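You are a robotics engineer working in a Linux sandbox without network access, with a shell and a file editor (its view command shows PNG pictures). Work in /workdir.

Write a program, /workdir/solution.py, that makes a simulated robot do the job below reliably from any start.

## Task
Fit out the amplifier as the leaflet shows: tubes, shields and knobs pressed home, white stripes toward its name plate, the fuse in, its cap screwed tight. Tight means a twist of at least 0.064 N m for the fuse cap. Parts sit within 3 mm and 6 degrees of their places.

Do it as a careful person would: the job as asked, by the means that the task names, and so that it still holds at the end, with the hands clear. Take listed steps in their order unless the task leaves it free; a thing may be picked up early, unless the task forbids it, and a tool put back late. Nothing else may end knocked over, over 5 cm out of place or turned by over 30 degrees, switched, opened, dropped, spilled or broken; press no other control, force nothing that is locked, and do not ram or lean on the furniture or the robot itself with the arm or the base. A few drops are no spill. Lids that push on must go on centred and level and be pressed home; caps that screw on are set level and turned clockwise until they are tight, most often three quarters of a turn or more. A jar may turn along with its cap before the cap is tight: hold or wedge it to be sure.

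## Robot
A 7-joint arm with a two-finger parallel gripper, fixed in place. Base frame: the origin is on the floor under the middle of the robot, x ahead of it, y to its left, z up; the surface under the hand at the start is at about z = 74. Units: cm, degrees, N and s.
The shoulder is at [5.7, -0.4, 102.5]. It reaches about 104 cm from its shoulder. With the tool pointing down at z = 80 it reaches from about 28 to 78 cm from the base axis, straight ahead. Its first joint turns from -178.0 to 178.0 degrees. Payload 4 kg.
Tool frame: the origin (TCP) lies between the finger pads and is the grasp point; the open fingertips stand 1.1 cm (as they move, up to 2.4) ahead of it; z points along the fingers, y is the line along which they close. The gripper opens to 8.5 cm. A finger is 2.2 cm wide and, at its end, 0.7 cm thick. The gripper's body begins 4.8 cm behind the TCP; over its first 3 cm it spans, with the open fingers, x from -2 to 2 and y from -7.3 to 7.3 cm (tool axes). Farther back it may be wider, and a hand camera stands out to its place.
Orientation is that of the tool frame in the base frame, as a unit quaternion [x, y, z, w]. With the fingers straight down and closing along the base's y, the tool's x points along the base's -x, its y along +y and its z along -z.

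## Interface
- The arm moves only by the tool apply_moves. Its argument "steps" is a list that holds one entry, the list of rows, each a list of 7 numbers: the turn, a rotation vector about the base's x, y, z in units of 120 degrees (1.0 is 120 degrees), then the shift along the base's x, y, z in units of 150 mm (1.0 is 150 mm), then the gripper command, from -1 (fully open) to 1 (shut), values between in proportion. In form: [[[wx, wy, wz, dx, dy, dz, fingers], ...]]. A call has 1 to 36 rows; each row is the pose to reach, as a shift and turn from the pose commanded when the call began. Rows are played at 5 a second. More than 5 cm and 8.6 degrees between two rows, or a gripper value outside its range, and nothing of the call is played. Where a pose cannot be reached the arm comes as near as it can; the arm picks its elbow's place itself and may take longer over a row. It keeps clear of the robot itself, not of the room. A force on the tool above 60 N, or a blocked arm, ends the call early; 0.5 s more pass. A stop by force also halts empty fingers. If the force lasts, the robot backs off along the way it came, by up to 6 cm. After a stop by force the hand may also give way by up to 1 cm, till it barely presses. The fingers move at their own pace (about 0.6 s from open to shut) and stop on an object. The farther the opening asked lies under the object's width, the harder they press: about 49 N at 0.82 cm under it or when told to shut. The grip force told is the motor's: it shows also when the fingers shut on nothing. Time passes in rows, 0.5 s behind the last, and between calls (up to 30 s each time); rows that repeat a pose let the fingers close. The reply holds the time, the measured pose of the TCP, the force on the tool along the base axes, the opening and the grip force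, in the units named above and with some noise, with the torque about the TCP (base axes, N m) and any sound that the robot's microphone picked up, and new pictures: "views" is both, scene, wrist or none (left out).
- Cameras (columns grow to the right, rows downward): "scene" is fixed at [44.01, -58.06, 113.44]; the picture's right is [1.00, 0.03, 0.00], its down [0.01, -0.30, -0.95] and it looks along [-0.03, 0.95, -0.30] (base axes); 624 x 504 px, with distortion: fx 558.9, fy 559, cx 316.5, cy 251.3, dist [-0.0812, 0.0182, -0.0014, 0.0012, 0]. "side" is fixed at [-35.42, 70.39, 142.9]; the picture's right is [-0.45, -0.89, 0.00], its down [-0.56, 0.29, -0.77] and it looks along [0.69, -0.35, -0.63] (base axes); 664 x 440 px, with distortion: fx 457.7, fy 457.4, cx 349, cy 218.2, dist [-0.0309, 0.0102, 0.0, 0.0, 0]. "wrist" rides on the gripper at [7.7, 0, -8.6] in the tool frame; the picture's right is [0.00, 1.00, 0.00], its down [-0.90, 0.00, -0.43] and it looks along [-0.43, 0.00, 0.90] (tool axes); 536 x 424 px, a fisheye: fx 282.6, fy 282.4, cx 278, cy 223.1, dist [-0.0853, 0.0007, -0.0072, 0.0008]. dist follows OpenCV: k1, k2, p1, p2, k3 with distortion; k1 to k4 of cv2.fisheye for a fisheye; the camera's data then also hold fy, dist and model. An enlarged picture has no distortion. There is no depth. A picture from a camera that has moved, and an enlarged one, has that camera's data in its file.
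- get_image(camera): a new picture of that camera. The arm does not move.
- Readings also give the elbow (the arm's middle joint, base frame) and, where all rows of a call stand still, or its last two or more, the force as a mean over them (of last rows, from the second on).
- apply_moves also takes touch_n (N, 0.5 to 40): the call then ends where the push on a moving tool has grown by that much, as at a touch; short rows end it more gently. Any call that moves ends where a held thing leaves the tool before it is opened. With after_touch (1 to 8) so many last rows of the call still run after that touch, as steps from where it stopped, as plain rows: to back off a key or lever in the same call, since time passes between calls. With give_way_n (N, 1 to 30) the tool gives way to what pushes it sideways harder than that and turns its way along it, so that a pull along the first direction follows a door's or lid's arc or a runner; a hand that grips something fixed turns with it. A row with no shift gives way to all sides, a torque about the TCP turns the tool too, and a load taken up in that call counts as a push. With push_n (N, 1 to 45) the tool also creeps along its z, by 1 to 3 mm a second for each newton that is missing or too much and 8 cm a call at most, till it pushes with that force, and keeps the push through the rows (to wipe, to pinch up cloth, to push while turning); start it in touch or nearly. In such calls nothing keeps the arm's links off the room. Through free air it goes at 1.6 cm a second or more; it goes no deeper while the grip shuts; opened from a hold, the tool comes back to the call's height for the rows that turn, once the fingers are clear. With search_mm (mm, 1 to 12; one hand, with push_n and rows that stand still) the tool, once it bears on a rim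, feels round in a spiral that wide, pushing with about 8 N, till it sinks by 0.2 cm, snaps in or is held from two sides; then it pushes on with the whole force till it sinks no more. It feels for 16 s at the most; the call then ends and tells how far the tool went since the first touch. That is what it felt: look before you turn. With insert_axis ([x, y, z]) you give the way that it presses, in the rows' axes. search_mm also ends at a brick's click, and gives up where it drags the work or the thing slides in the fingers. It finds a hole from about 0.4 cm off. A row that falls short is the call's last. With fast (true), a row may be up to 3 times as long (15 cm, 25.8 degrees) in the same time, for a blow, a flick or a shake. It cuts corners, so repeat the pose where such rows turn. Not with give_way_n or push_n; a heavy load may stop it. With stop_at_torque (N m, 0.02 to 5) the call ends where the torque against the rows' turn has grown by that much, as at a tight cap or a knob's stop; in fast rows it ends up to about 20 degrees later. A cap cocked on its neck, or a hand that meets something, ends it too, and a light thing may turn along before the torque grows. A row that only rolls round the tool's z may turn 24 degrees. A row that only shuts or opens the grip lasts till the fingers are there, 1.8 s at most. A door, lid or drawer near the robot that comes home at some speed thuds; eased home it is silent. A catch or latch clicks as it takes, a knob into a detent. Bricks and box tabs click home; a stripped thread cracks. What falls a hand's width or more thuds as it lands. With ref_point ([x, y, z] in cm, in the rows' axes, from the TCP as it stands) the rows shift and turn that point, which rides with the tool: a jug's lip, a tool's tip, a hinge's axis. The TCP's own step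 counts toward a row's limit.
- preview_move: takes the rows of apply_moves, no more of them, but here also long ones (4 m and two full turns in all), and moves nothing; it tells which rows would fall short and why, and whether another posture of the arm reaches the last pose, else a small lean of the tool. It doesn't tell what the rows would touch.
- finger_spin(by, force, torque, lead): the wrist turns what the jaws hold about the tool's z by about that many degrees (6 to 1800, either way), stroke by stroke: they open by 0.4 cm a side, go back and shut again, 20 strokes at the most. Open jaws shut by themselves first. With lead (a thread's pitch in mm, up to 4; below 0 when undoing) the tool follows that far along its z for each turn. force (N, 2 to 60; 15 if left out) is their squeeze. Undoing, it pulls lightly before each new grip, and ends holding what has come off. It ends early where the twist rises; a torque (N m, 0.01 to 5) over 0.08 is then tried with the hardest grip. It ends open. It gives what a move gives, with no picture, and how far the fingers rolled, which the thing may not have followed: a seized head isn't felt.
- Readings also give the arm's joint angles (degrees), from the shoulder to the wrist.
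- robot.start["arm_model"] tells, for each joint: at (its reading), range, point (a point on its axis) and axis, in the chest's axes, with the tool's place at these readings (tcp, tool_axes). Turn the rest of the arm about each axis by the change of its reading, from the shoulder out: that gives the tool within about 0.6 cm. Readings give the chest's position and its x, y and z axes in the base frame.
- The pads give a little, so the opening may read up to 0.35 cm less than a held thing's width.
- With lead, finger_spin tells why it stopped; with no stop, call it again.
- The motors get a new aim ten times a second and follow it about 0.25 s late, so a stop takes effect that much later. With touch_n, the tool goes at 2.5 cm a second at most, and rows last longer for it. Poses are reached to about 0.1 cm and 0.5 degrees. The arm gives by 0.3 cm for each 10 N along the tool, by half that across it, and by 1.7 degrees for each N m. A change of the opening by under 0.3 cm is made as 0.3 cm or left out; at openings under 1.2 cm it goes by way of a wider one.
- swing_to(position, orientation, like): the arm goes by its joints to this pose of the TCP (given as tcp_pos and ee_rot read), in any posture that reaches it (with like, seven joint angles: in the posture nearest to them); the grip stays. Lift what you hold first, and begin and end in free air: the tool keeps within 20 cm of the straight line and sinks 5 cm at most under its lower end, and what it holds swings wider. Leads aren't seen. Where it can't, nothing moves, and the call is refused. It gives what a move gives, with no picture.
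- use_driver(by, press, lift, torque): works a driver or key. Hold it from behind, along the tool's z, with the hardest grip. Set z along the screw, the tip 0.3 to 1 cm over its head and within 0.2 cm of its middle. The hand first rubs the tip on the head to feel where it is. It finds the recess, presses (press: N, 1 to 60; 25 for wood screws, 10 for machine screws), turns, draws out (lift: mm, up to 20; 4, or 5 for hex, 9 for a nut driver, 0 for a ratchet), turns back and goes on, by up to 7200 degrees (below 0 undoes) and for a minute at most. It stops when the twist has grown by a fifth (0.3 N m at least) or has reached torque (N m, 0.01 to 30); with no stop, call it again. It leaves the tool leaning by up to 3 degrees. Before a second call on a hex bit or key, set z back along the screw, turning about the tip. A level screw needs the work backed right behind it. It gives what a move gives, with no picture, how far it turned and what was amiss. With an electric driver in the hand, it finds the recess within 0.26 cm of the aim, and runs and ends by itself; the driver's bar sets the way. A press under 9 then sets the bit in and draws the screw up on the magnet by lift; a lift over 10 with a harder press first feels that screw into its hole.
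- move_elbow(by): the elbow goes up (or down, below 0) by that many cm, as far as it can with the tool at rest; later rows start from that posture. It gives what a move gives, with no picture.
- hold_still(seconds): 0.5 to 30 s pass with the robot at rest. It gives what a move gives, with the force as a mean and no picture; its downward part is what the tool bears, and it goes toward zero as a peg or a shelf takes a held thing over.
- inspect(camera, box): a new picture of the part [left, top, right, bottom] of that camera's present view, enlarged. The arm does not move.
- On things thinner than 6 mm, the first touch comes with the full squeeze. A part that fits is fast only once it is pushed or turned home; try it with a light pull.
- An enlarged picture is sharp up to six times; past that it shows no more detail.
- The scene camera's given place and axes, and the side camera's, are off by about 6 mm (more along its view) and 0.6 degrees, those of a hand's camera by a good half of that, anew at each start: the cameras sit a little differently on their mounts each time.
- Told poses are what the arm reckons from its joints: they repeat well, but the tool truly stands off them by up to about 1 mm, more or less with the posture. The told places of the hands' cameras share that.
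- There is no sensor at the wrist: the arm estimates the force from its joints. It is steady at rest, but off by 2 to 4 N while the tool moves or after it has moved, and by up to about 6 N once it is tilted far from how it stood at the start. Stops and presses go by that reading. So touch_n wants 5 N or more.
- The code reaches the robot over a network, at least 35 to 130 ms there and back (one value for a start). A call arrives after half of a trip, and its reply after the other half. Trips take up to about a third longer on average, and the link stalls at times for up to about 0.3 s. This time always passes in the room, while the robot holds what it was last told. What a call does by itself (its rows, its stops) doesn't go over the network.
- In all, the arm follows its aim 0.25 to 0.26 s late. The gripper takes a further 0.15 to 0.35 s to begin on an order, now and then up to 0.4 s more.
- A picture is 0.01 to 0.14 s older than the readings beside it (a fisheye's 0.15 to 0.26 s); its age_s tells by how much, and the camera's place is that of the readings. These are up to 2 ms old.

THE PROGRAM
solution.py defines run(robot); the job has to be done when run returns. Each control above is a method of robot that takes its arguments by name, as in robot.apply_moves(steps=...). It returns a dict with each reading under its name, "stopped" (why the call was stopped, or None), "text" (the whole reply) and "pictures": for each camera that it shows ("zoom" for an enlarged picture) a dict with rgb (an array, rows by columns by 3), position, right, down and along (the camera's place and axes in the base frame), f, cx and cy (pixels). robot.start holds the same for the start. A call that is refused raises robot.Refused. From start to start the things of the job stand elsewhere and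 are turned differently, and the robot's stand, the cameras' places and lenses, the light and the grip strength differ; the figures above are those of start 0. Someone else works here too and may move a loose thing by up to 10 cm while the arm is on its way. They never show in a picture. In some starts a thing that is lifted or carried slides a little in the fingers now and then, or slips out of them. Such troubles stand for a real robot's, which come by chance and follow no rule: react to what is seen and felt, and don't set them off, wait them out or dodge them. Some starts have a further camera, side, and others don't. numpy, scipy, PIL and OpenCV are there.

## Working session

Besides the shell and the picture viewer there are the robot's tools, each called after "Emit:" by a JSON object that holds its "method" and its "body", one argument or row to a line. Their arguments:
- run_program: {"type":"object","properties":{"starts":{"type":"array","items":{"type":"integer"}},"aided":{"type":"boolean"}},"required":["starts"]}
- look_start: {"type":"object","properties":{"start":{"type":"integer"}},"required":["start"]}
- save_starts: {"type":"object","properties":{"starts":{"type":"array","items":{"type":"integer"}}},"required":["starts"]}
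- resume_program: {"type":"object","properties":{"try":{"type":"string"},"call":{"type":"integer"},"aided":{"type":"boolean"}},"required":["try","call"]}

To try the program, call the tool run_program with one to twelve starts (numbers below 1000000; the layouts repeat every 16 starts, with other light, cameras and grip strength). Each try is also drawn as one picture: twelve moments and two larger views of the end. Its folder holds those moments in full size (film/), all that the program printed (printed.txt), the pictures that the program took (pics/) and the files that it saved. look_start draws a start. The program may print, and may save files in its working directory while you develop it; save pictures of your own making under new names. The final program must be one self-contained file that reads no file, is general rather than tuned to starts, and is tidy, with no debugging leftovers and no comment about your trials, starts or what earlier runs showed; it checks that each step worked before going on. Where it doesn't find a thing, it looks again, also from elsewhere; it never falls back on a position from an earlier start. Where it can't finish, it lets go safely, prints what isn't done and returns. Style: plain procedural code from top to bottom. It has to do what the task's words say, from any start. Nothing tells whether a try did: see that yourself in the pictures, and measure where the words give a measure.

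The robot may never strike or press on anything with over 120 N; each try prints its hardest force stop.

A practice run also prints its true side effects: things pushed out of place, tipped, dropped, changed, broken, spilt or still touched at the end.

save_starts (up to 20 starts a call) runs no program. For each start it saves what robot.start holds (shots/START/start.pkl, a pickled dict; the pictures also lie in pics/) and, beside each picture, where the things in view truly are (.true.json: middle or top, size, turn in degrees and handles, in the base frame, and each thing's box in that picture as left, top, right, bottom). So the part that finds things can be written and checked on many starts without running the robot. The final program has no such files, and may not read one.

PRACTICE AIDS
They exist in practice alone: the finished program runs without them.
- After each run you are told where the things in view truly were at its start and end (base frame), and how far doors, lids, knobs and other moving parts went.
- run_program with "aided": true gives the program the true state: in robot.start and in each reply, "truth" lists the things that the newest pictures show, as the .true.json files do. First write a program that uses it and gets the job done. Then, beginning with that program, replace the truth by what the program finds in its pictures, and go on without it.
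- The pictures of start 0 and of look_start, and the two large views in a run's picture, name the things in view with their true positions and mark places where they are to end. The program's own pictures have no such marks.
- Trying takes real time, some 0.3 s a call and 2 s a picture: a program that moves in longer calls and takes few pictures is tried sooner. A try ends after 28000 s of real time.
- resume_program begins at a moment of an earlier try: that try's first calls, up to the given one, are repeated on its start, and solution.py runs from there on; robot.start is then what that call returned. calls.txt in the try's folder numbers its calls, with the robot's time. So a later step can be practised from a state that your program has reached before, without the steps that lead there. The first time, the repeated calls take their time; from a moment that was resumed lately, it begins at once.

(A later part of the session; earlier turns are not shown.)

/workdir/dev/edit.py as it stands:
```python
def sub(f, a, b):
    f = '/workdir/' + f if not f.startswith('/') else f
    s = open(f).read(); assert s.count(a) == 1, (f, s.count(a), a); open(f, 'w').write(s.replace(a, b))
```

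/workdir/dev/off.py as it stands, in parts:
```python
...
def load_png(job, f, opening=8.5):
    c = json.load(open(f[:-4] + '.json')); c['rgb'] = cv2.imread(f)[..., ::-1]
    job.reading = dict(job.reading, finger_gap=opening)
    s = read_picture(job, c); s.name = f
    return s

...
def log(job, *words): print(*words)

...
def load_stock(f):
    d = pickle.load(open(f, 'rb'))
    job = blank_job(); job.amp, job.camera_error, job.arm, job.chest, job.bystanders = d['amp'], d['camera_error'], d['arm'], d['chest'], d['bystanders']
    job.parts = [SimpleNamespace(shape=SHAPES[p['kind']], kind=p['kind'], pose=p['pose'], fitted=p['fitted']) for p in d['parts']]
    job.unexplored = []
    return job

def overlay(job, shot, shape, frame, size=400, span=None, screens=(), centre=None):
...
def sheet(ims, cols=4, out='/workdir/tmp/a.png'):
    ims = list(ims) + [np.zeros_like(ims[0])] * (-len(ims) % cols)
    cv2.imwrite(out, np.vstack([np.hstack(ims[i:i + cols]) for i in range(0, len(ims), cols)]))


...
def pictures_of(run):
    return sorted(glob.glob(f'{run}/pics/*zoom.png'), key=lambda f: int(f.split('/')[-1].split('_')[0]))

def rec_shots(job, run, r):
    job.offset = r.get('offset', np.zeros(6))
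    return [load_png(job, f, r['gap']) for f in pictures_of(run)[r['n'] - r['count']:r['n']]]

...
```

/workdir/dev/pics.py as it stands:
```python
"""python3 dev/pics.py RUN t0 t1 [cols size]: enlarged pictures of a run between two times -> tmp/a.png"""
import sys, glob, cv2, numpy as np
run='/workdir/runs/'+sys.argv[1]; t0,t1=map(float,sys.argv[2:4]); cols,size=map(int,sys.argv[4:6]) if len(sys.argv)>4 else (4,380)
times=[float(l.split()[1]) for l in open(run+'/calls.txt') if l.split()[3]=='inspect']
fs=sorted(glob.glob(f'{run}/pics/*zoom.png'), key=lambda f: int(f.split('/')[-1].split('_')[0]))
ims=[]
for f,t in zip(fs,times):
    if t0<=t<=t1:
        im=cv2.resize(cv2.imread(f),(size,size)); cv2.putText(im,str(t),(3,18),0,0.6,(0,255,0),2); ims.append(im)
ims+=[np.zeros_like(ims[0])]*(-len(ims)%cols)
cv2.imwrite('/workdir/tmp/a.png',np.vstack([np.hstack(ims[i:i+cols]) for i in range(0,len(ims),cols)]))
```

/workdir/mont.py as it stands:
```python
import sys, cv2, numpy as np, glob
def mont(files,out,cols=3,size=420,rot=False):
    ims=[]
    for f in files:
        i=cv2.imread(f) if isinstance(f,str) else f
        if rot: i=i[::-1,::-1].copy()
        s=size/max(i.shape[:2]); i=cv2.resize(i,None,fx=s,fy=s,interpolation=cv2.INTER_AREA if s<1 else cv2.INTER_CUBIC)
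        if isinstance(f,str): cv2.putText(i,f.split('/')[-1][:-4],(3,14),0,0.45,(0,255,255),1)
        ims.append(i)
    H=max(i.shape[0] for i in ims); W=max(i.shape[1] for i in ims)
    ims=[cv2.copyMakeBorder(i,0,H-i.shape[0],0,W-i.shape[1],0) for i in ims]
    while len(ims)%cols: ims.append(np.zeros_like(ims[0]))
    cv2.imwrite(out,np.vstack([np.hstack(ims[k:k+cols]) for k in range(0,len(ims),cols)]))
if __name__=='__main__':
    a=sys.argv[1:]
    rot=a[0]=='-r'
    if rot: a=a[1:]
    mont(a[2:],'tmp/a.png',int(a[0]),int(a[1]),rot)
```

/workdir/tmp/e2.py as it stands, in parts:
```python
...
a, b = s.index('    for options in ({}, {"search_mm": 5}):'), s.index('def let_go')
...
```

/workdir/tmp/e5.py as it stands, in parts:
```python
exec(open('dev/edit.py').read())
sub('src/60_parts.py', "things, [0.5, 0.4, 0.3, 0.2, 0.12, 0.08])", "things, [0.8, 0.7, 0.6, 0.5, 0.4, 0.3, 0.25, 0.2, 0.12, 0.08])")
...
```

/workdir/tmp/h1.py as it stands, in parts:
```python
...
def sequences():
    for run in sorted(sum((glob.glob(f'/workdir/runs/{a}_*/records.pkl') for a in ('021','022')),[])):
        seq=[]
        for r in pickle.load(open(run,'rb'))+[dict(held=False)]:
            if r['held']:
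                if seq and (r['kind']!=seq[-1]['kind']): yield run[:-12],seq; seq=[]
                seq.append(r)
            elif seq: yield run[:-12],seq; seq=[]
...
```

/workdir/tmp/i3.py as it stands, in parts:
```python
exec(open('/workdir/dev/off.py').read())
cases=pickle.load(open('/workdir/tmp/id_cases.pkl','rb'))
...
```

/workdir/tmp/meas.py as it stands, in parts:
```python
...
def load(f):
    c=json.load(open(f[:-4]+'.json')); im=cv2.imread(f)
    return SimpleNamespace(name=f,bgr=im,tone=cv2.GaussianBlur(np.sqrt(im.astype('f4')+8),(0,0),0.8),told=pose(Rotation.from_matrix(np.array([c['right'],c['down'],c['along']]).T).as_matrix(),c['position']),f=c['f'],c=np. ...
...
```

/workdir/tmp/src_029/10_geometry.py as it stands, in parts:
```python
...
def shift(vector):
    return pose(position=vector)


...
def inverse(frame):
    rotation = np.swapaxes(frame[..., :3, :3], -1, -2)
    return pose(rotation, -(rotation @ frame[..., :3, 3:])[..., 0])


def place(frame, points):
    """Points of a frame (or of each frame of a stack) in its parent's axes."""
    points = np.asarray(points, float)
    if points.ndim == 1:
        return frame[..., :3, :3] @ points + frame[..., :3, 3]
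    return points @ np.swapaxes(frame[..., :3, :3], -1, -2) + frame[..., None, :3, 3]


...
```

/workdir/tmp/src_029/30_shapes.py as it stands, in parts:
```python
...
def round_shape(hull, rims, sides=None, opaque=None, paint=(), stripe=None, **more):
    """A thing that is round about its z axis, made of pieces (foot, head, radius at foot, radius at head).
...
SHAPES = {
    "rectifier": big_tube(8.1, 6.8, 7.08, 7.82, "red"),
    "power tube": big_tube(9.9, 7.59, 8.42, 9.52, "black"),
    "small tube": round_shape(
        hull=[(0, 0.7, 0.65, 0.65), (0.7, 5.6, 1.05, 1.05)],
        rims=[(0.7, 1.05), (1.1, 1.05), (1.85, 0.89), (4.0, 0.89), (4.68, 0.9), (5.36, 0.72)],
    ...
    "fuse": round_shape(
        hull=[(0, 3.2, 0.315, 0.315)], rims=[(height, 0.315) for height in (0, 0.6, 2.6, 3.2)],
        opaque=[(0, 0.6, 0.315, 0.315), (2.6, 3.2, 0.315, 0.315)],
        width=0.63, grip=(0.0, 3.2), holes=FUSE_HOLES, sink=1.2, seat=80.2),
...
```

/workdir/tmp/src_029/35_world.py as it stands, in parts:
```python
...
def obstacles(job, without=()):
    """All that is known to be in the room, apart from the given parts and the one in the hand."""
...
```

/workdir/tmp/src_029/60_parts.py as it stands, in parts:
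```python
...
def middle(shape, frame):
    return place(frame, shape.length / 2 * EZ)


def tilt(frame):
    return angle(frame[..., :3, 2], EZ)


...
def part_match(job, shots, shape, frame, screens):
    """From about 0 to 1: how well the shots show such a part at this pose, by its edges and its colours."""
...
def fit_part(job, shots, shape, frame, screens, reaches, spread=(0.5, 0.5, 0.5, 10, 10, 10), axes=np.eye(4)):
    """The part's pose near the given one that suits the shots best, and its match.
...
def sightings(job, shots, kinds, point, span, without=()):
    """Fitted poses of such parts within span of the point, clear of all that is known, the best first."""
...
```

View /workdir/tmp/a.png

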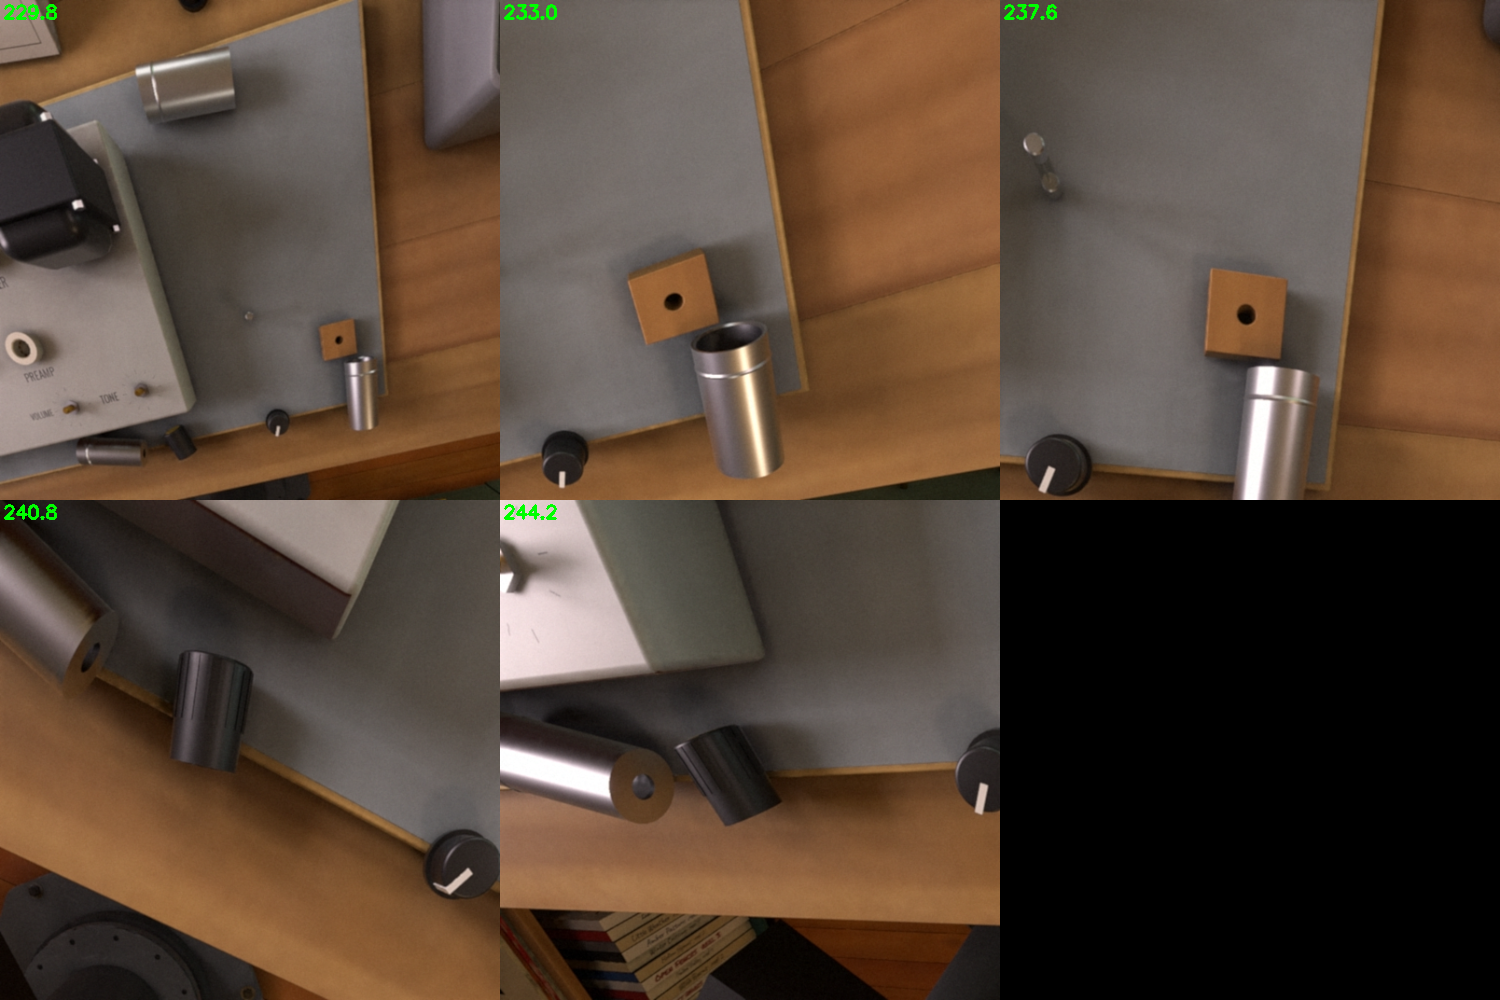

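```bash
cd /workdir && cat > tmp/f1.py <<'E'
exec(open('/workdir/dev/off.py').read())
ims=[]
for st in (130,139,141):
    run=f'/workdir/runs/029_start{st}'
    job=load_stock(run+'/dropped.pkl')
    R=[r for r in pickle.load(open(run+'/records.pkl','rb')) if r['kind']=='fuse' and not r['held'] and r['count']==2]
    for r in R[:2]:
        for s in rec_shots(job,run,r):
            sh=SHAPES['fuse']
            c=middle(sh,r['frame'])
            e=SimpleNamespace(**{**vars(sh)}); 
            im=overlay(job,s,sh,r['frame']@shift([50,0,0]),380,2.0,centre=c)
            cv2.putText(im,f"{st} {part_match(job,[s],sh,r['frame'],[]):.2f}",(3,18),0,0.6,(0,255,0),2)
            ims.append(im)
sheet(ims,4)
E
python3 tmp/f1.py; grep -h -B3 "slipped" runs/02[1278]*/log.txt | grep -v "truth\|text" | cut -c1-130
```

```text
 475.9 held 0.27 foot [-0.01  0.01  0.01] turn [-0.   0.2 -0.1]
 477.4 TROUBLE the power tube slipped out of the fingers
--
 520.0 held 0.51 foot [-0.01 -0.05 -0.02] turn [ 0.3 -0.2  0.4]
 521.6 TROUBLE the power tube slipped out of the fingers
--
 804.3 last look 0.64 [-0.01  0.06  0.  ] [ 0.  -0.1 -0.1]
 810.0 shut 2.77 40.4 [0.6, -1.8, 0.8] [0.02 0.01 0.04]
 812.1 TROUBLE the shield slipped out of the fingers
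--
1035.3 short 28.52 [  6.2  -2.5 -46.3] stopped: the held thing left the tool; the commanded pose is now the measured one
1035.3 TROUBLE the arm stopped on its way (the held thing left the tool; the commanded pose is now the measured one)
1036.8 TROUBLE the shield slipped out of the fingers
--
1079.2 held 0.8 foot [-0.01 -0.04  0.01] turn [0.2 0.5 0.5]
1081.1 TROUBLE the shield slipped out of the fingers
--
1349.3 held 0.58 foot [0.01 0.   0.01] turn [-0.   0.1 -0. ]
1350.7 TROUBLE the knob slipped out of the fingers
--
1705.2 held 0.4 foot [0.01 0.01 0.  ] turn [ 0.1  0.2 -0.1]
1709.0 TROUBLE the knob slipped out of the fingers
```

View /workdir/tmp/a.png

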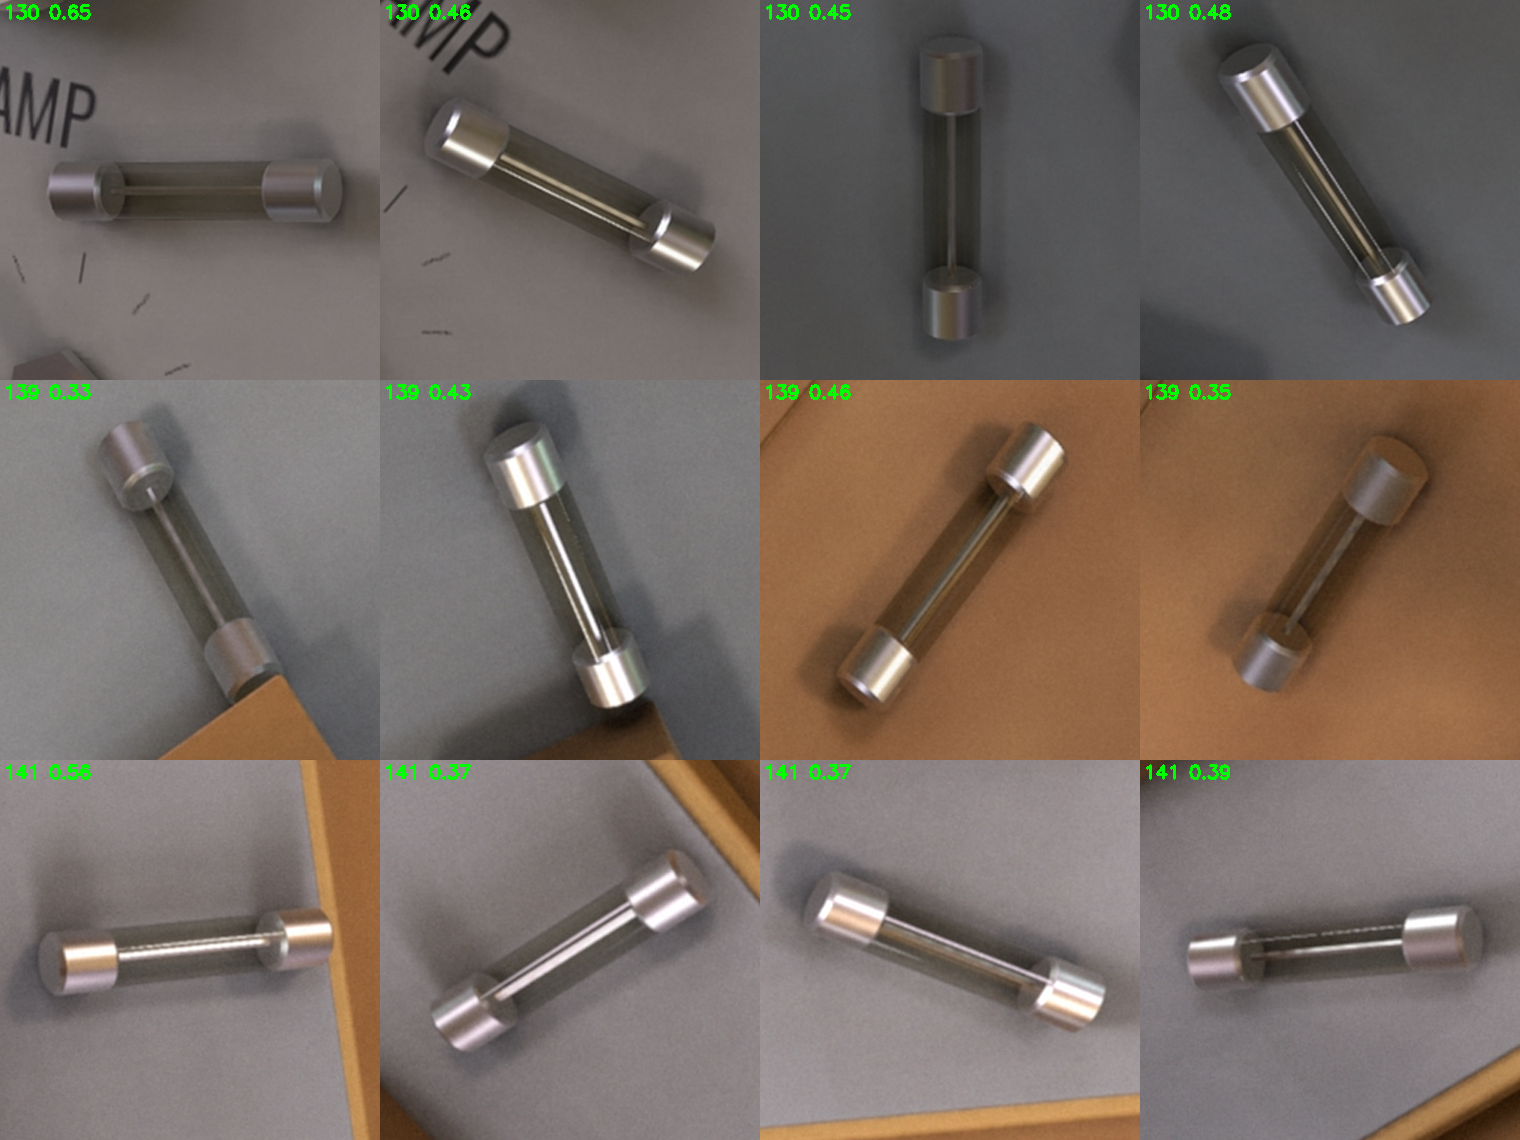

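```bash
cd /workdir && python3 dev/pics.py 029_start140 222 243 5 380 && cp tmp/a.png tmp/p1.png && python3 dev/pics.py 029_start134 281 304 5 380 && cp tmp/a.png tmp/p2.png && python3 dev/pics.py 029_start133 379 400 5 380 && cp tmp/a.png tmp/p3.png && python3 -c "
import cv2,numpy as np
ims=[cv2.imread(f'tmp/p{i}.png')[:380] for i in (1,2,3)]
cv2.imwrite('tmp/a.png',np.vstack(ims))"
```

```text
(no output)
```

View /workdir/tmp/a.png

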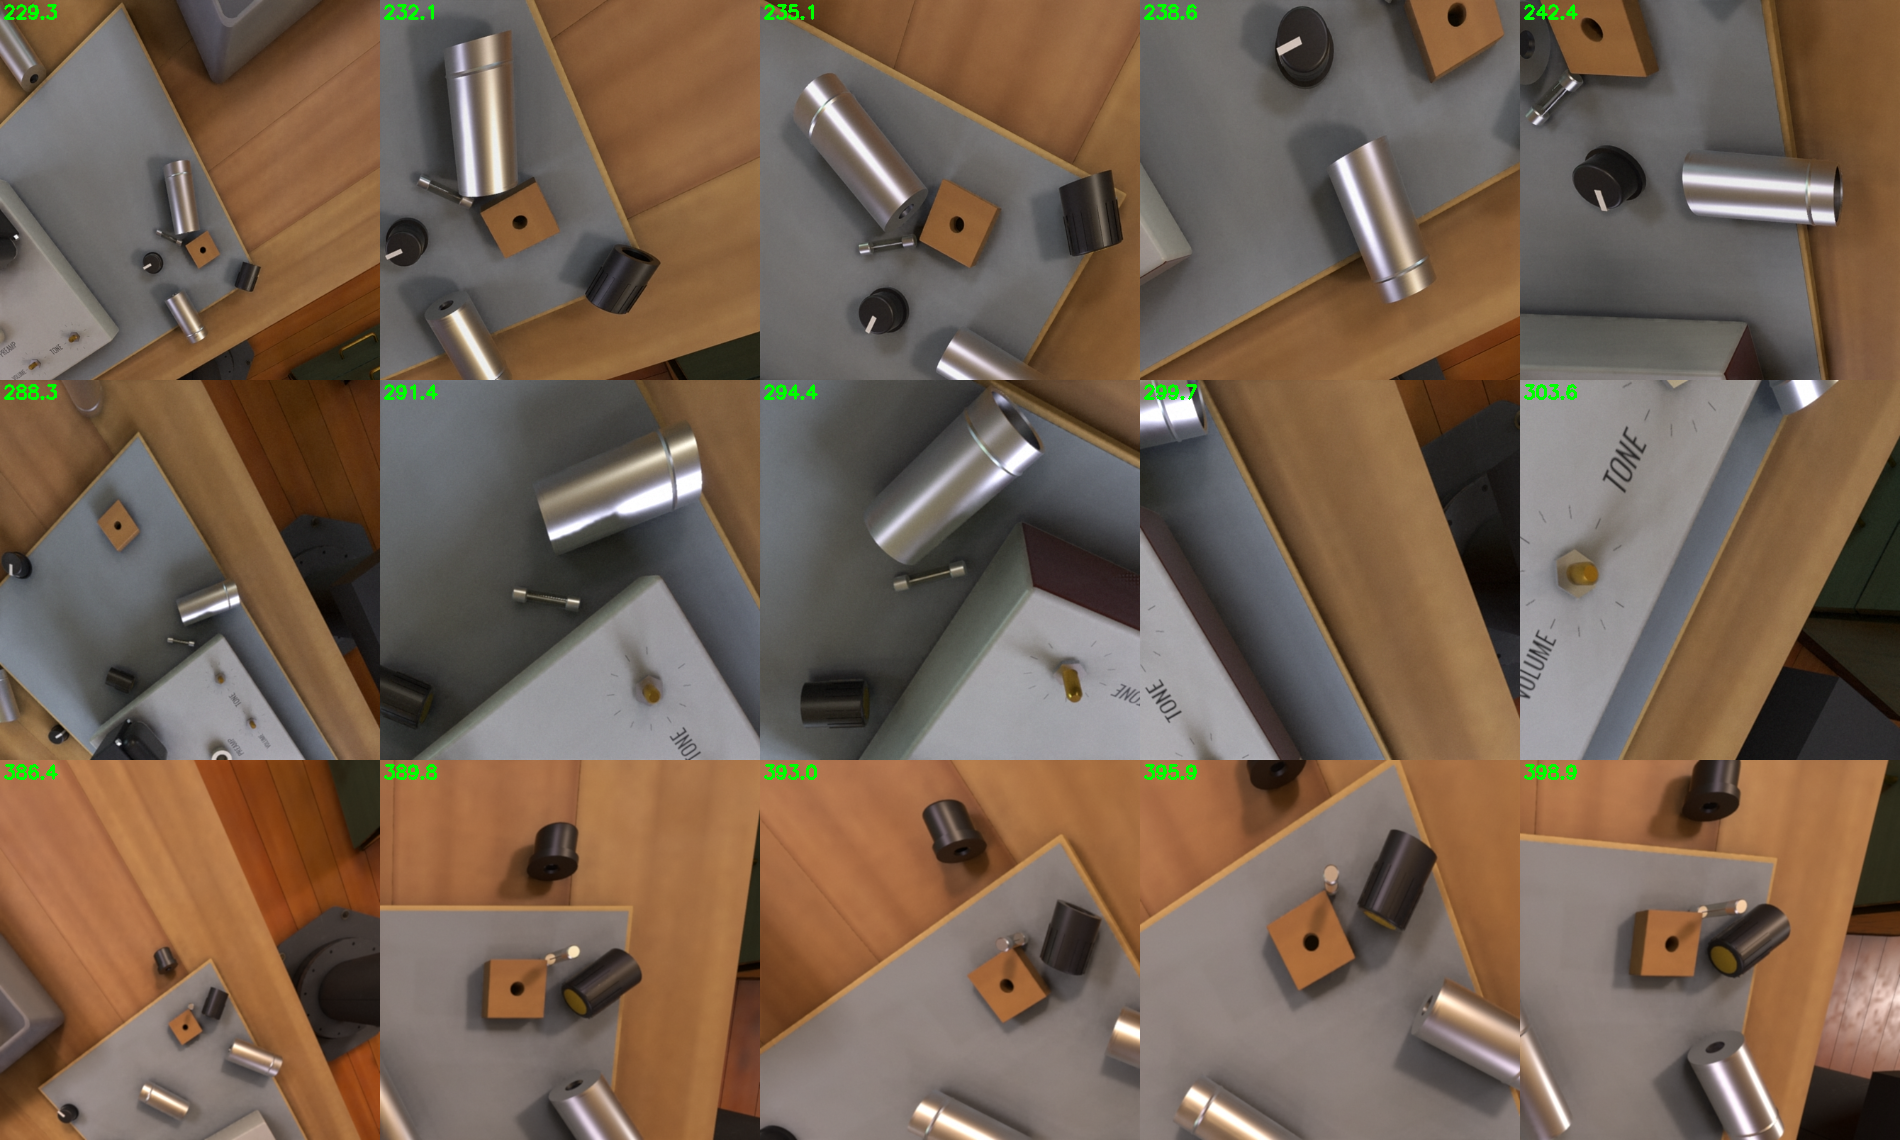

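```bash
cd /workdir && cat > tmp/f2.py <<'E'
exec(open('/workdir/dev/off.py').read())
cases=[]
for run in sorted(glob.glob('/workdir/runs/029_start*'))+sorted(glob.glob('/workdir/runs/028_start*'))[:6]:
    if not os.path.exists(run+'/records.pkl'): continue
    pk=glob.glob(run+'/dropped.pkl')+glob.glob(run+'/stock.pkl')
    if not pk: continue
    job=load_stock(pk[0]); job.parts=[]
    for r in pickle.load(open(run+'/records.pkl','rb')):
        if r['kind']=='fuse' and r['true'] and np.linalg.norm(middle(SHAPES['fuse'],r['frame'])-r['true']['centre'])<0.3:
            cases.append((job,rec_shots(job,run,r),r,run[-3:]))
print(len(cases))
def model(cap=0.315,glass=0.29,wire=0.04,end=0.28,inner=0.3,L=0.6):
    return round_shape(hull=[(0,3.2,0.315,0.315)],rims=[(0,end),(L,inner),(3.2-L,inner),(3.2,end)],
        sides=[(0.03,L,cap,cap),(L,3.2-L,glass,glass)]+([(L,3.2-L,wire,wire)] if wire else [])+[(3.2-L,3.17,cap,cap)],
        opaque=[(0,L,min(end,inner),min(end,inner)),(3.2-L,3.2,min(end,inner),min(end,inner))])
def test(sh,label):
    out={}
    for job,shots,r,st in cases:
        f,m=fit_part(job,shots,sh,r['frame'],obstacles(job),[0.12,0.08,0.06],(0.1,0.1,0.1,2,2,1))
        key=('held' if r['held'] else 'last' if r['count']==1 else 'loc')+('U' if tilt(f)<20 else 'L')
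        out.setdefault(key,[]).append((m,*(middle(sh,f)-r['true']['centre'])))
    print(label,' '.join(f"{k}:{np.mean(v,0)[0]:.2f}/{np.min(v,0)[0]:.2f}/e{np.sqrt(np.mean(np.array(v)[:,1:]**2)):.3f}" for k,v in sorted(out.items())),flush=True)
test(SHAPES['fuse'],'old')
test(model(),'new')
for k,vs in dict(cap=(0.3,0.33),glass=(0.27,0.28,0.3,0.31),wire=(0,0.025,0.033,0.05),end=(0.26,0.3,0.315),inner=(0.28,0.315),L=(0.56,0.58,0.63)).items():
    for v in vs: test(model(**{k:v}),f'{k}={v}')
E
time python3 tmp/f2.py
```

```text
65
old heldL:0.43/0.30/e0.053 heldU:0.50/0.33/e0.046 lastL:0.51/0.41/e0.059 lastU:0.57/0.47/e0.035 locL:0.45/0.39/e0.046
new heldL:0.58/0.48/e0.049 heldU:0.53/0.34/e0.046 lastL:0.53/0.47/e0.058 lastU:0.52/0.43/e0.037 locL:0.53/0.44/e0.046
cap=0.3 heldL:0.56/0.47/e0.049 heldU:0.53/0.33/e0.047 lastL:0.51/0.43/e0.058 lastU:0.50/0.41/e0.037 locL:0.52/0.42/e0.045
cap=0.33 heldL:0.56/0.45/e0.050 heldU:0.53/0.34/e0.046 lastL:0.53/0.46/e0.058 lastU:0.52/0.44/e0.037 locL:0.52/0.44/e0.046
glass=0.27 heldL:0.58/0.49/e0.050 heldU:0.55/0.37/e0.046 lastL:0.52/0.47/e0.057 lastU:0.48/0.42/e0.037 locL:0.50/0.42/e0.045
glass=0.28 heldL:0.57/0.47/e0.049 heldU:0.54/0.36/e0.046 lastL:0.52/0.47/e0.057 lastU:0.48/0.40/e0.037 locL:0.51/0.42/e0.046
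glass=0.3 heldL:0.58/0.47/e0.049 heldU:0.53/0.34/e0.046 lastL:0.56/0.49/e0.058 lastU:0.55/0.45/e0.037 locL:0.54/0.44/e0.046
glass=0.31 heldL:0.57/0.47/e0.049 heldU:0.52/0.33/e0.046 lastL:0.55/0.48/e0.058 lastU:0.54/0.42/e0.037 locL:0.53/0.44/e0.046
wire=0 heldL:0.45/0.36/e0.053 heldU:0.51/0.37/e0.047 lastL:0.46/0.38/e0.058 lastU:0.50/0.40/e0.037 locL:0.46/0.40/e0.046
wire=0.025 heldL:0.56/0.46/e0.048 heldU:0.54/0.38/e0.047 lastL:0.52/0.44/e0.058 lastU:0.50/0.40/e0.037 locL:0.51/0.40/e0.045
wire=0.033 heldL:0.58/0.47/e0.048 heldU:0.54/0.36/e0.047 lastL:0.53/0.45/e0.058 lastU:0.52/0.42/e0.037 locL:0.52/0.42/e0.045
wire=0.05 heldL:0.57/0.47/e0.050 heldU:0.51/0.33/e0.046 lastL:0.53/0.46/e0.059 lastU:0.51/0.43/e0.037 locL:0.52/0.44/e0.046
end=0.26 heldL:0.59/0.51/e0.048 heldU:0.54/0.35/e0.047 lastL:0.53/0.47/e0.057 lastU:0.56/0.41/e0.038 locL:0.53/0.42/e0.046
end=0.3 heldL:0.58/0.49/e0.052 heldU:0.53/0.37/e0.047 lastL:0.55/0.45/e0.059 lastU:0.56/0.46/e0.035 locL:0.53/0.43/e0.047
end=0.315 heldL:0.58/0.49/e0.053 heldU:0.53/0.33/e0.047 lastL:0.57/0.49/e0.060 lastU:0.64/0.54/e0.035 locL:0.53/0.42/e0.048
inner=0.28 heldL:0.54/0.47/e0.053 heldU:0.48/0.28/e0.047 lastL:0.53/0.45/e0.057 lastU:0.52/0.40/e0.036 locL:0.52/0.42/e0.046
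inner=0.315 heldL:0.60/0.49/e0.049 heldU:0.58/0.40/e0.046 lastL:0.57/0.52/e0.057 lastU:0.55/0.42/e0.038 locL:0.54/0.42/e0.047
L=0.56 heldL:0.52/0.40/e0.056 heldU:0.50/0.34/e0.046 lastL:0.52/0.44/e0.057 lastU:0.49/0.36/e0.035 locL:0.49/0.40/e0.049
L=0.58 heldL:0.54/0.45/e0.052 heldU:0.51/0.33/e0.046 lastL:0.53/0.46/e0.057 lastU:0.50/0.38/e0.036 locL:0.51/0.41/e0.047
L=0.63 heldL:0.58/0.48/e0.048 heldU:0.54/0.37/e0.047 lastL:0.56/0.50/e0.057 lastU:0.56/0.45/e0.038 locL:0.55/0.46/e0.046
real	0m17.647s
user	0m17.017s
sys	0m0.629s
```

```bash
cd /workdir && python3 - <<'E'
exec(open('dev/edit.py').read())
sub('src/30_shapes.py','''        hull=[(0, 3.2, 0.315, 0.315)], rims=[(height, 0.315) for height in (0, 0.6, 2.6, 3.2)],
        opaque=[(0, 0.6, 0.315, 0.315), (2.6, 3.2, 0.315, 0.315)],''','''        hull=[(0, 3.2, 0.315, 0.315)], rims=[(height, 0.315) for height in (0, 0.62, 2.58, 3.2)],
        sides=[(0, 3.2, 0.305, 0.305), (0.62, 2.58, 0.04, 0.04)], opaque=[(0, 0.62, 0.31, 0.31), (2.58, 3.2, 0.31, 0.31)],''')
E
sed -i '/^test(model(),/,$d' tmp/f2.py && python3 tmp/f2.py
cat > tmp/f3.py <<'E'
exec(open('/workdir/dev/off.py').read())
SPAN=float(sys.argv[1]); STARTS=[int(a) for a in sys.argv[2:]]
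TRUE={131:[(0,[44.4,23.3,76.8])],133:[(0,[42.1,-24.1,76.8])],134:[(0,[35.8,-19.9,75.5])],140:[(0,'28.3,-5.4')],
      141:[(0,'32.4,-11.9'),(375,[54.6,8.1,75.5])],130:[(0,'8.3,-4.4')],139:[(0,'27.95,-6.1'),(375,'41.55,-4.9')]}
for st in STARTS:
    run=f'/workdir/runs/029_start{st}'
    job=load_stock(run+'/dropped.pkl'); job.parts=[p for p in job.parts if p.kind!='fuse']
    job.offset=np.mean(pickle.load(open(run+'/dropped.pkl','rb'))['offsets'],axis=0)
    times=[float(l.split()[1]) for l in open(run+'/calls.txt') if l.split()[3]=='inspect']; fs=pictures_of(run)
    L=open(run+'/log.txt').read().split('dropped at')[1].splitlines()
    neg=[]
    for l in L:
        if ' seen ' not in l: continue
        t=float(l.split()[0]); 
        if t>800: break
        spot=place(job.amp,[float(x) for x in l.split('[')[1].split(']')[0].split()])
        i=max(k for k,u in enumerate(times) if u<=t+0.45)
        shots=[load_png(job,f) for f in fs[i-1:i+1]]
        tr=[p for t0,p in TRUE[st] if t0<t][-1]
        tr=place(job.amp,[*map(float,tr.split(',')),75.5]) if isinstance(tr,str) else np.array(tr)
        t0=time.time(); F=sightings(job,shots,['fuse'],spot,SPAN); dt=time.time()-t0
        d=[np.linalg.norm((middle(SHAPES['fuse'],f)-tr)[:2]) for m,k,f in F]
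        pos=max([m for (m,k,f),e in zip(F,d) if e<0.6],default=0); ph=max([(m,f) for (m,k,f),e in zip(F,d) if e>=0.6],default=(0,np.eye(4)),key=lambda x:x[0])
        neg.append(ph[0])
        dist=np.linalg.norm((spot-tr)[:2])
        if dist<SPAN+2 or ph[0]>0.36: print(st,t,f'dist {dist:.1f} true {pos:.2f} phantom {ph[0]:.2f}',np.round(place(inverse(job.amp),middle(SHAPES['fuse'],ph[1])),1),round(tilt(ph[1])),f'{dt:.1f}s',flush=True)
    print(st,'phantoms',len(neg),np.sort(neg)[::-1][:6])
E
(python3 tmp/f3.py 1.6 130 131 133 139 > tmp/o1.txt &  python3 tmp/f3.py 1.6 134 140 141 > tmp/o2.txt; wait); cat tmp/o1.txt tmp/o2.txt
```

```text
65
old heldL:0.54/0.47/e0.052 heldU:0.51/0.35/e0.047 lastL:0.54/0.48/e0.057 lastU:0.59/0.54/e0.035 locL:0.53/0.44/e0.048
130 320.1 dist 2.6 true 0.54 phantom 0.19 [ 7.  -4.5 81.6] 3 0.9s
130 phantoms 3 [0.19 0.14 0.11]
131 phantoms 35 [0.27 0.27 0.27 0.26 0.25 0.24]
133 phantoms 23 [0.32 0.3  0.29 0.29 0.27 0.26]
139 278.4 dist 1.5 true 0.61 phantom 0.14 [29.9 -7.4 76.9] 101 1.0s
139 412.7 dist 0.6 true 0.63 phantom 0.00 [  4.  -46.4   1.6] 0 1.1s
139 phantoms 3 [0.23 0.14 0.  ]
134 294.3 dist 1.0 true 0.51 phantom 0.17 [17.1 -6.3 81. ] 96 1.0s
134 359.6 dist 1.0 true 0.47 phantom 0.12 [17.1 -8.4 80.6] 90 1.0s
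134 phantoms 34 [0.34 0.33 0.29 0.28 0.27 0.25]
140 phantoms 36 [0.35 0.35 0.35 0.34 0.34 0.33]
141 247.0 dist 0.9 true 0.54 phantom 0.23 [ 30.6 -13.9  75.7] 99 1.1s
141 328.9 dist 0.8 true 0.57 phantom 0.20 [ 34.5 -14.   75.6] 87 1.1s
141 418.2 dist 0.3 true 0.53 phantom 0.22 [ 32.6 -13.8  75.7] 81 1.0s
141 468.1 dist 0.7 true 0.46 phantom 0.41 [ 33.  -12.4  76.7] 1 1.1s
141 547.6 dist 0.4 true 0.48 phantom 0.27 [ 33.1 -12.4  76.7] 2 0.9s
141 640.9 dist 0.5 true 0.54 phantom 0.00 [ -1.  -56.5   1.6] 0 1.1s
141 690.8 dist 0.7 true 0.49 phantom 0.43 [ 33.  -12.6  77.1] 2 0.9s
141 778.7 dist 0.1 true 0.41 phantom 0.22 [ 34.3 -14.   75.7] 94 1.0s
141 phantoms 24 [0.43 0.41 0.29 0.29 0.28 0.27]
```

```bash
cd /workdir && (python3 tmp/f3.py 4.2 130 131 133 139 > tmp/o1.txt &  python3 tmp/f3.py 4.2 134 140 141 > tmp/o2.txt; wait); cat tmp/o1.txt tmp/o2.txt
```

```text
130 320.1 dist 2.6 true 0.54 phantom 0.36 [ 9.4 -4.  81.7] 10 1.4s
130 phantoms 3 [0.36 0.14 0.  ]
131 252.5 dist 12.0 true 0.00 phantom 0.42 [13.6  9.5 81. ] 73 1.1s
131 334.9 dist 12.4 true 0.00 phantom 0.44 [12.3  9.6 80.5] 93 1.1s
131 phantoms 35 [0.44 0.42 0.31 0.3  0.29 0.29]
133 398.9 dist 4.1 true 0.42 phantom 0.26 [31.4 -5.9 76.5] 99 1.3s
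133 425.5 dist 4.0 true 0.48 phantom 0.27 [29.7 -7.8 75.8] 83 1.2s
133 453.2 dist 4.0 true 0.46 phantom 0.25 [31.5 -5.6 75.9] 109 1.4s
133 537.4 dist 4.0 true 0.34 phantom 0.24 [29.7 -7.8 76. ] 108 1.2s
133 729.5 dist 30.0 true 0.00 phantom 0.41 [ 14.3 -29.   75.2] 14 1.4s
133 741.2 dist 48.0 true 0.00 phantom 0.42 [ -3.9 -31.6  75.3] 10 1.4s
133 phantoms 23 [0.42 0.41 0.32 0.32 0.31 0.3 ]
139 278.4 dist 1.5 true 0.61 phantom 0.14 [29.9 -7.4 76.9] 101 1.4s
139 412.7 dist 0.6 true 0.63 phantom 0.00 [  4.  -46.4   1.6] 0 1.5s
139 phantoms 3 [0.23 0.14 0.  ]
134 294.3 dist 1.0 true 0.51 phantom 0.17 [17.1 -6.3 81. ] 96 1.5s
134 359.6 dist 1.0 true 0.47 phantom 0.00 [ -1.  -41.5   1.6] 0 1.3s
134 phantoms 34 [0.33 0.3  0.29 0.29 0.29 0.28]
140 403.0 dist 37.1 true 0.00 phantom 0.53 [-3.6 10.2 75.9] 103 1.0s
140 476.8 dist 16.6 true 0.00 phantom 0.45 [13.6  9.5 80.9] 105 1.1s
140 phantoms 36 [0.53 0.45 0.34 0.33 0.32 0.32]
141 247.0 dist 0.9 true 0.54 phantom 0.19 [ 30.5 -14.   75.6] 81 1.5s
141 328.9 dist 0.8 true 0.57 phantom 0.00 [ -1.  -56.5   1.6] 0 1.3s
141 418.2 dist 0.3 true 0.53 phantom 0.23 [ 27.  -14.   75.6] 100 1.1s
141 468.1 dist 0.7 true 0.46 phantom 0.21 [ 35.9 -12.3  75.7] 90 1.2s
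141 547.6 dist 0.4 true 0.48 phantom 0.24 [ 35.9 -12.6  75.9] 106 1.2s
141 640.9 dist 0.5 true 0.54 phantom 0.00 [ -1.  -56.5   1.6] 0 1.3s
141 690.8 dist 0.7 true 0.49 phantom 0.19 [ 35.9 -13.   75.6] 84 1.3s
141 778.7 dist 0.1 true 0.00 phantom 0.20 [ 34.5 -14.   75.7] 90 1.4s
141 phantoms 24 [0.29 0.29 0.28 0.27 0.26 0.24]
```

```bash
cd /workdir && python3 - <<'E'
s=open('tmp/f3.py').read()
s=s.replace("        neg.append(ph[0])\n","""        neg.append(ph[0])
        RO=SimpleNamespace(**{**vars(SHAPES['fuse']),'sides':[]})
        rim=lambda f: round(part_match(job,shots,RO,f,obstacles(job)),2)
        tf=[f for (m,k,f),e in zip(F,d) if e<0.6 and m==pos]
        extra=(rim(tf[0]) if tf else None, rim(ph[1]) if ph[0]>0.3 else None)
""").replace("f'{dt:.1f}s'","'rims',*extra")
open('tmp/f4.py','w').write(s)
E
(python3 tmp/f4.py 4.2 130 131 133 139 > tmp/o1.txt &  python3 tmp/f4.py 4.2 134 140 141 > tmp/o2.txt; wait); cat tmp/o1.txt tmp/o2.txt | grep -v phantoms
```

```text
130 320.1 dist 2.6 true 0.54 phantom 0.36 [ 9.4 -4.  81.7] 10 rims 0.28 0.26
131 252.5 dist 12.0 true 0.00 phantom 0.42 [13.6  9.5 81. ] 73 rims None 0.18
131 334.9 dist 12.4 true 0.00 phantom 0.44 [12.3  9.6 80.5] 93 rims None -0.1
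133 398.9 dist 4.1 true 0.42 phantom 0.26 [31.4 -5.9 76.5] 99 rims 0.4 None
133 425.5 dist 4.0 true 0.48 phantom 0.27 [29.7 -7.8 75.8] 83 rims 0.45 None
133 453.2 dist 4.0 true 0.46 phantom 0.25 [31.5 -5.6 75.9] 109 rims 0.46 None
133 537.4 dist 4.0 true 0.34 phantom 0.24 [29.7 -7.8 76. ] 108 rims 0.2 None
133 729.5 dist 30.0 true 0.00 phantom 0.41 [ 14.3 -29.   75.2] 14 rims None 0.47
133 741.2 dist 48.0 true 0.00 phantom 0.42 [ -3.9 -31.6  75.3] 10 rims None 0.5
139 278.4 dist 1.5 true 0.61 phantom 0.14 [29.9 -7.4 76.9] 101 rims 0.38 None
139 412.7 dist 0.6 true 0.63 phantom 0.00 [  4.  -46.4   1.6] 0 rims 0.42 None
134 294.3 dist 1.0 true 0.51 phantom 0.17 [17.1 -6.3 81. ] 96 rims 0.3 None
134 359.6 dist 1.0 true 0.47 phantom 0.00 [ -1.  -41.5   1.6] 0 rims 0.22 None
140 403.0 dist 37.1 true 0.00 phantom 0.53 [-3.6 10.2 75.9] 103 rims None 0.02
140 476.8 dist 16.6 true 0.00 phantom 0.45 [13.6  9.5 80.9] 105 rims None 0.16
141 247.0 dist 0.9 true 0.54 phantom 0.19 [ 30.5 -14.   75.6] 81 rims 0.25 None
141 328.9 dist 0.8 true 0.57 phantom 0.00 [ -1.  -56.5   1.6] 0 rims 0.24 None
141 418.2 dist 0.3 true 0.53 phantom 0.23 [ 27.  -14.   75.6] 100 rims 0.26 None
141 468.1 dist 0.7 true 0.46 phantom 0.21 [ 35.9 -12.3  75.7] 90 rims 0.2 None
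141 547.6 dist 0.4 true 0.48 phantom 0.24 [ 35.9 -12.6  75.9] 106 rims 0.21 None
141 640.9 dist 0.5 true 0.54 phantom 0.00 [ -1.  -56.5   1.6] 0 rims 0.28 None
141 690.8 dist 0.7 true 0.49 phantom 0.19 [ 35.9 -13.   75.6] 84 rims 0.19 None
141 778.7 dist 0.1 true 0.00 phantom 0.20 [ 34.5 -14.   75.7] 90 rims None None
```

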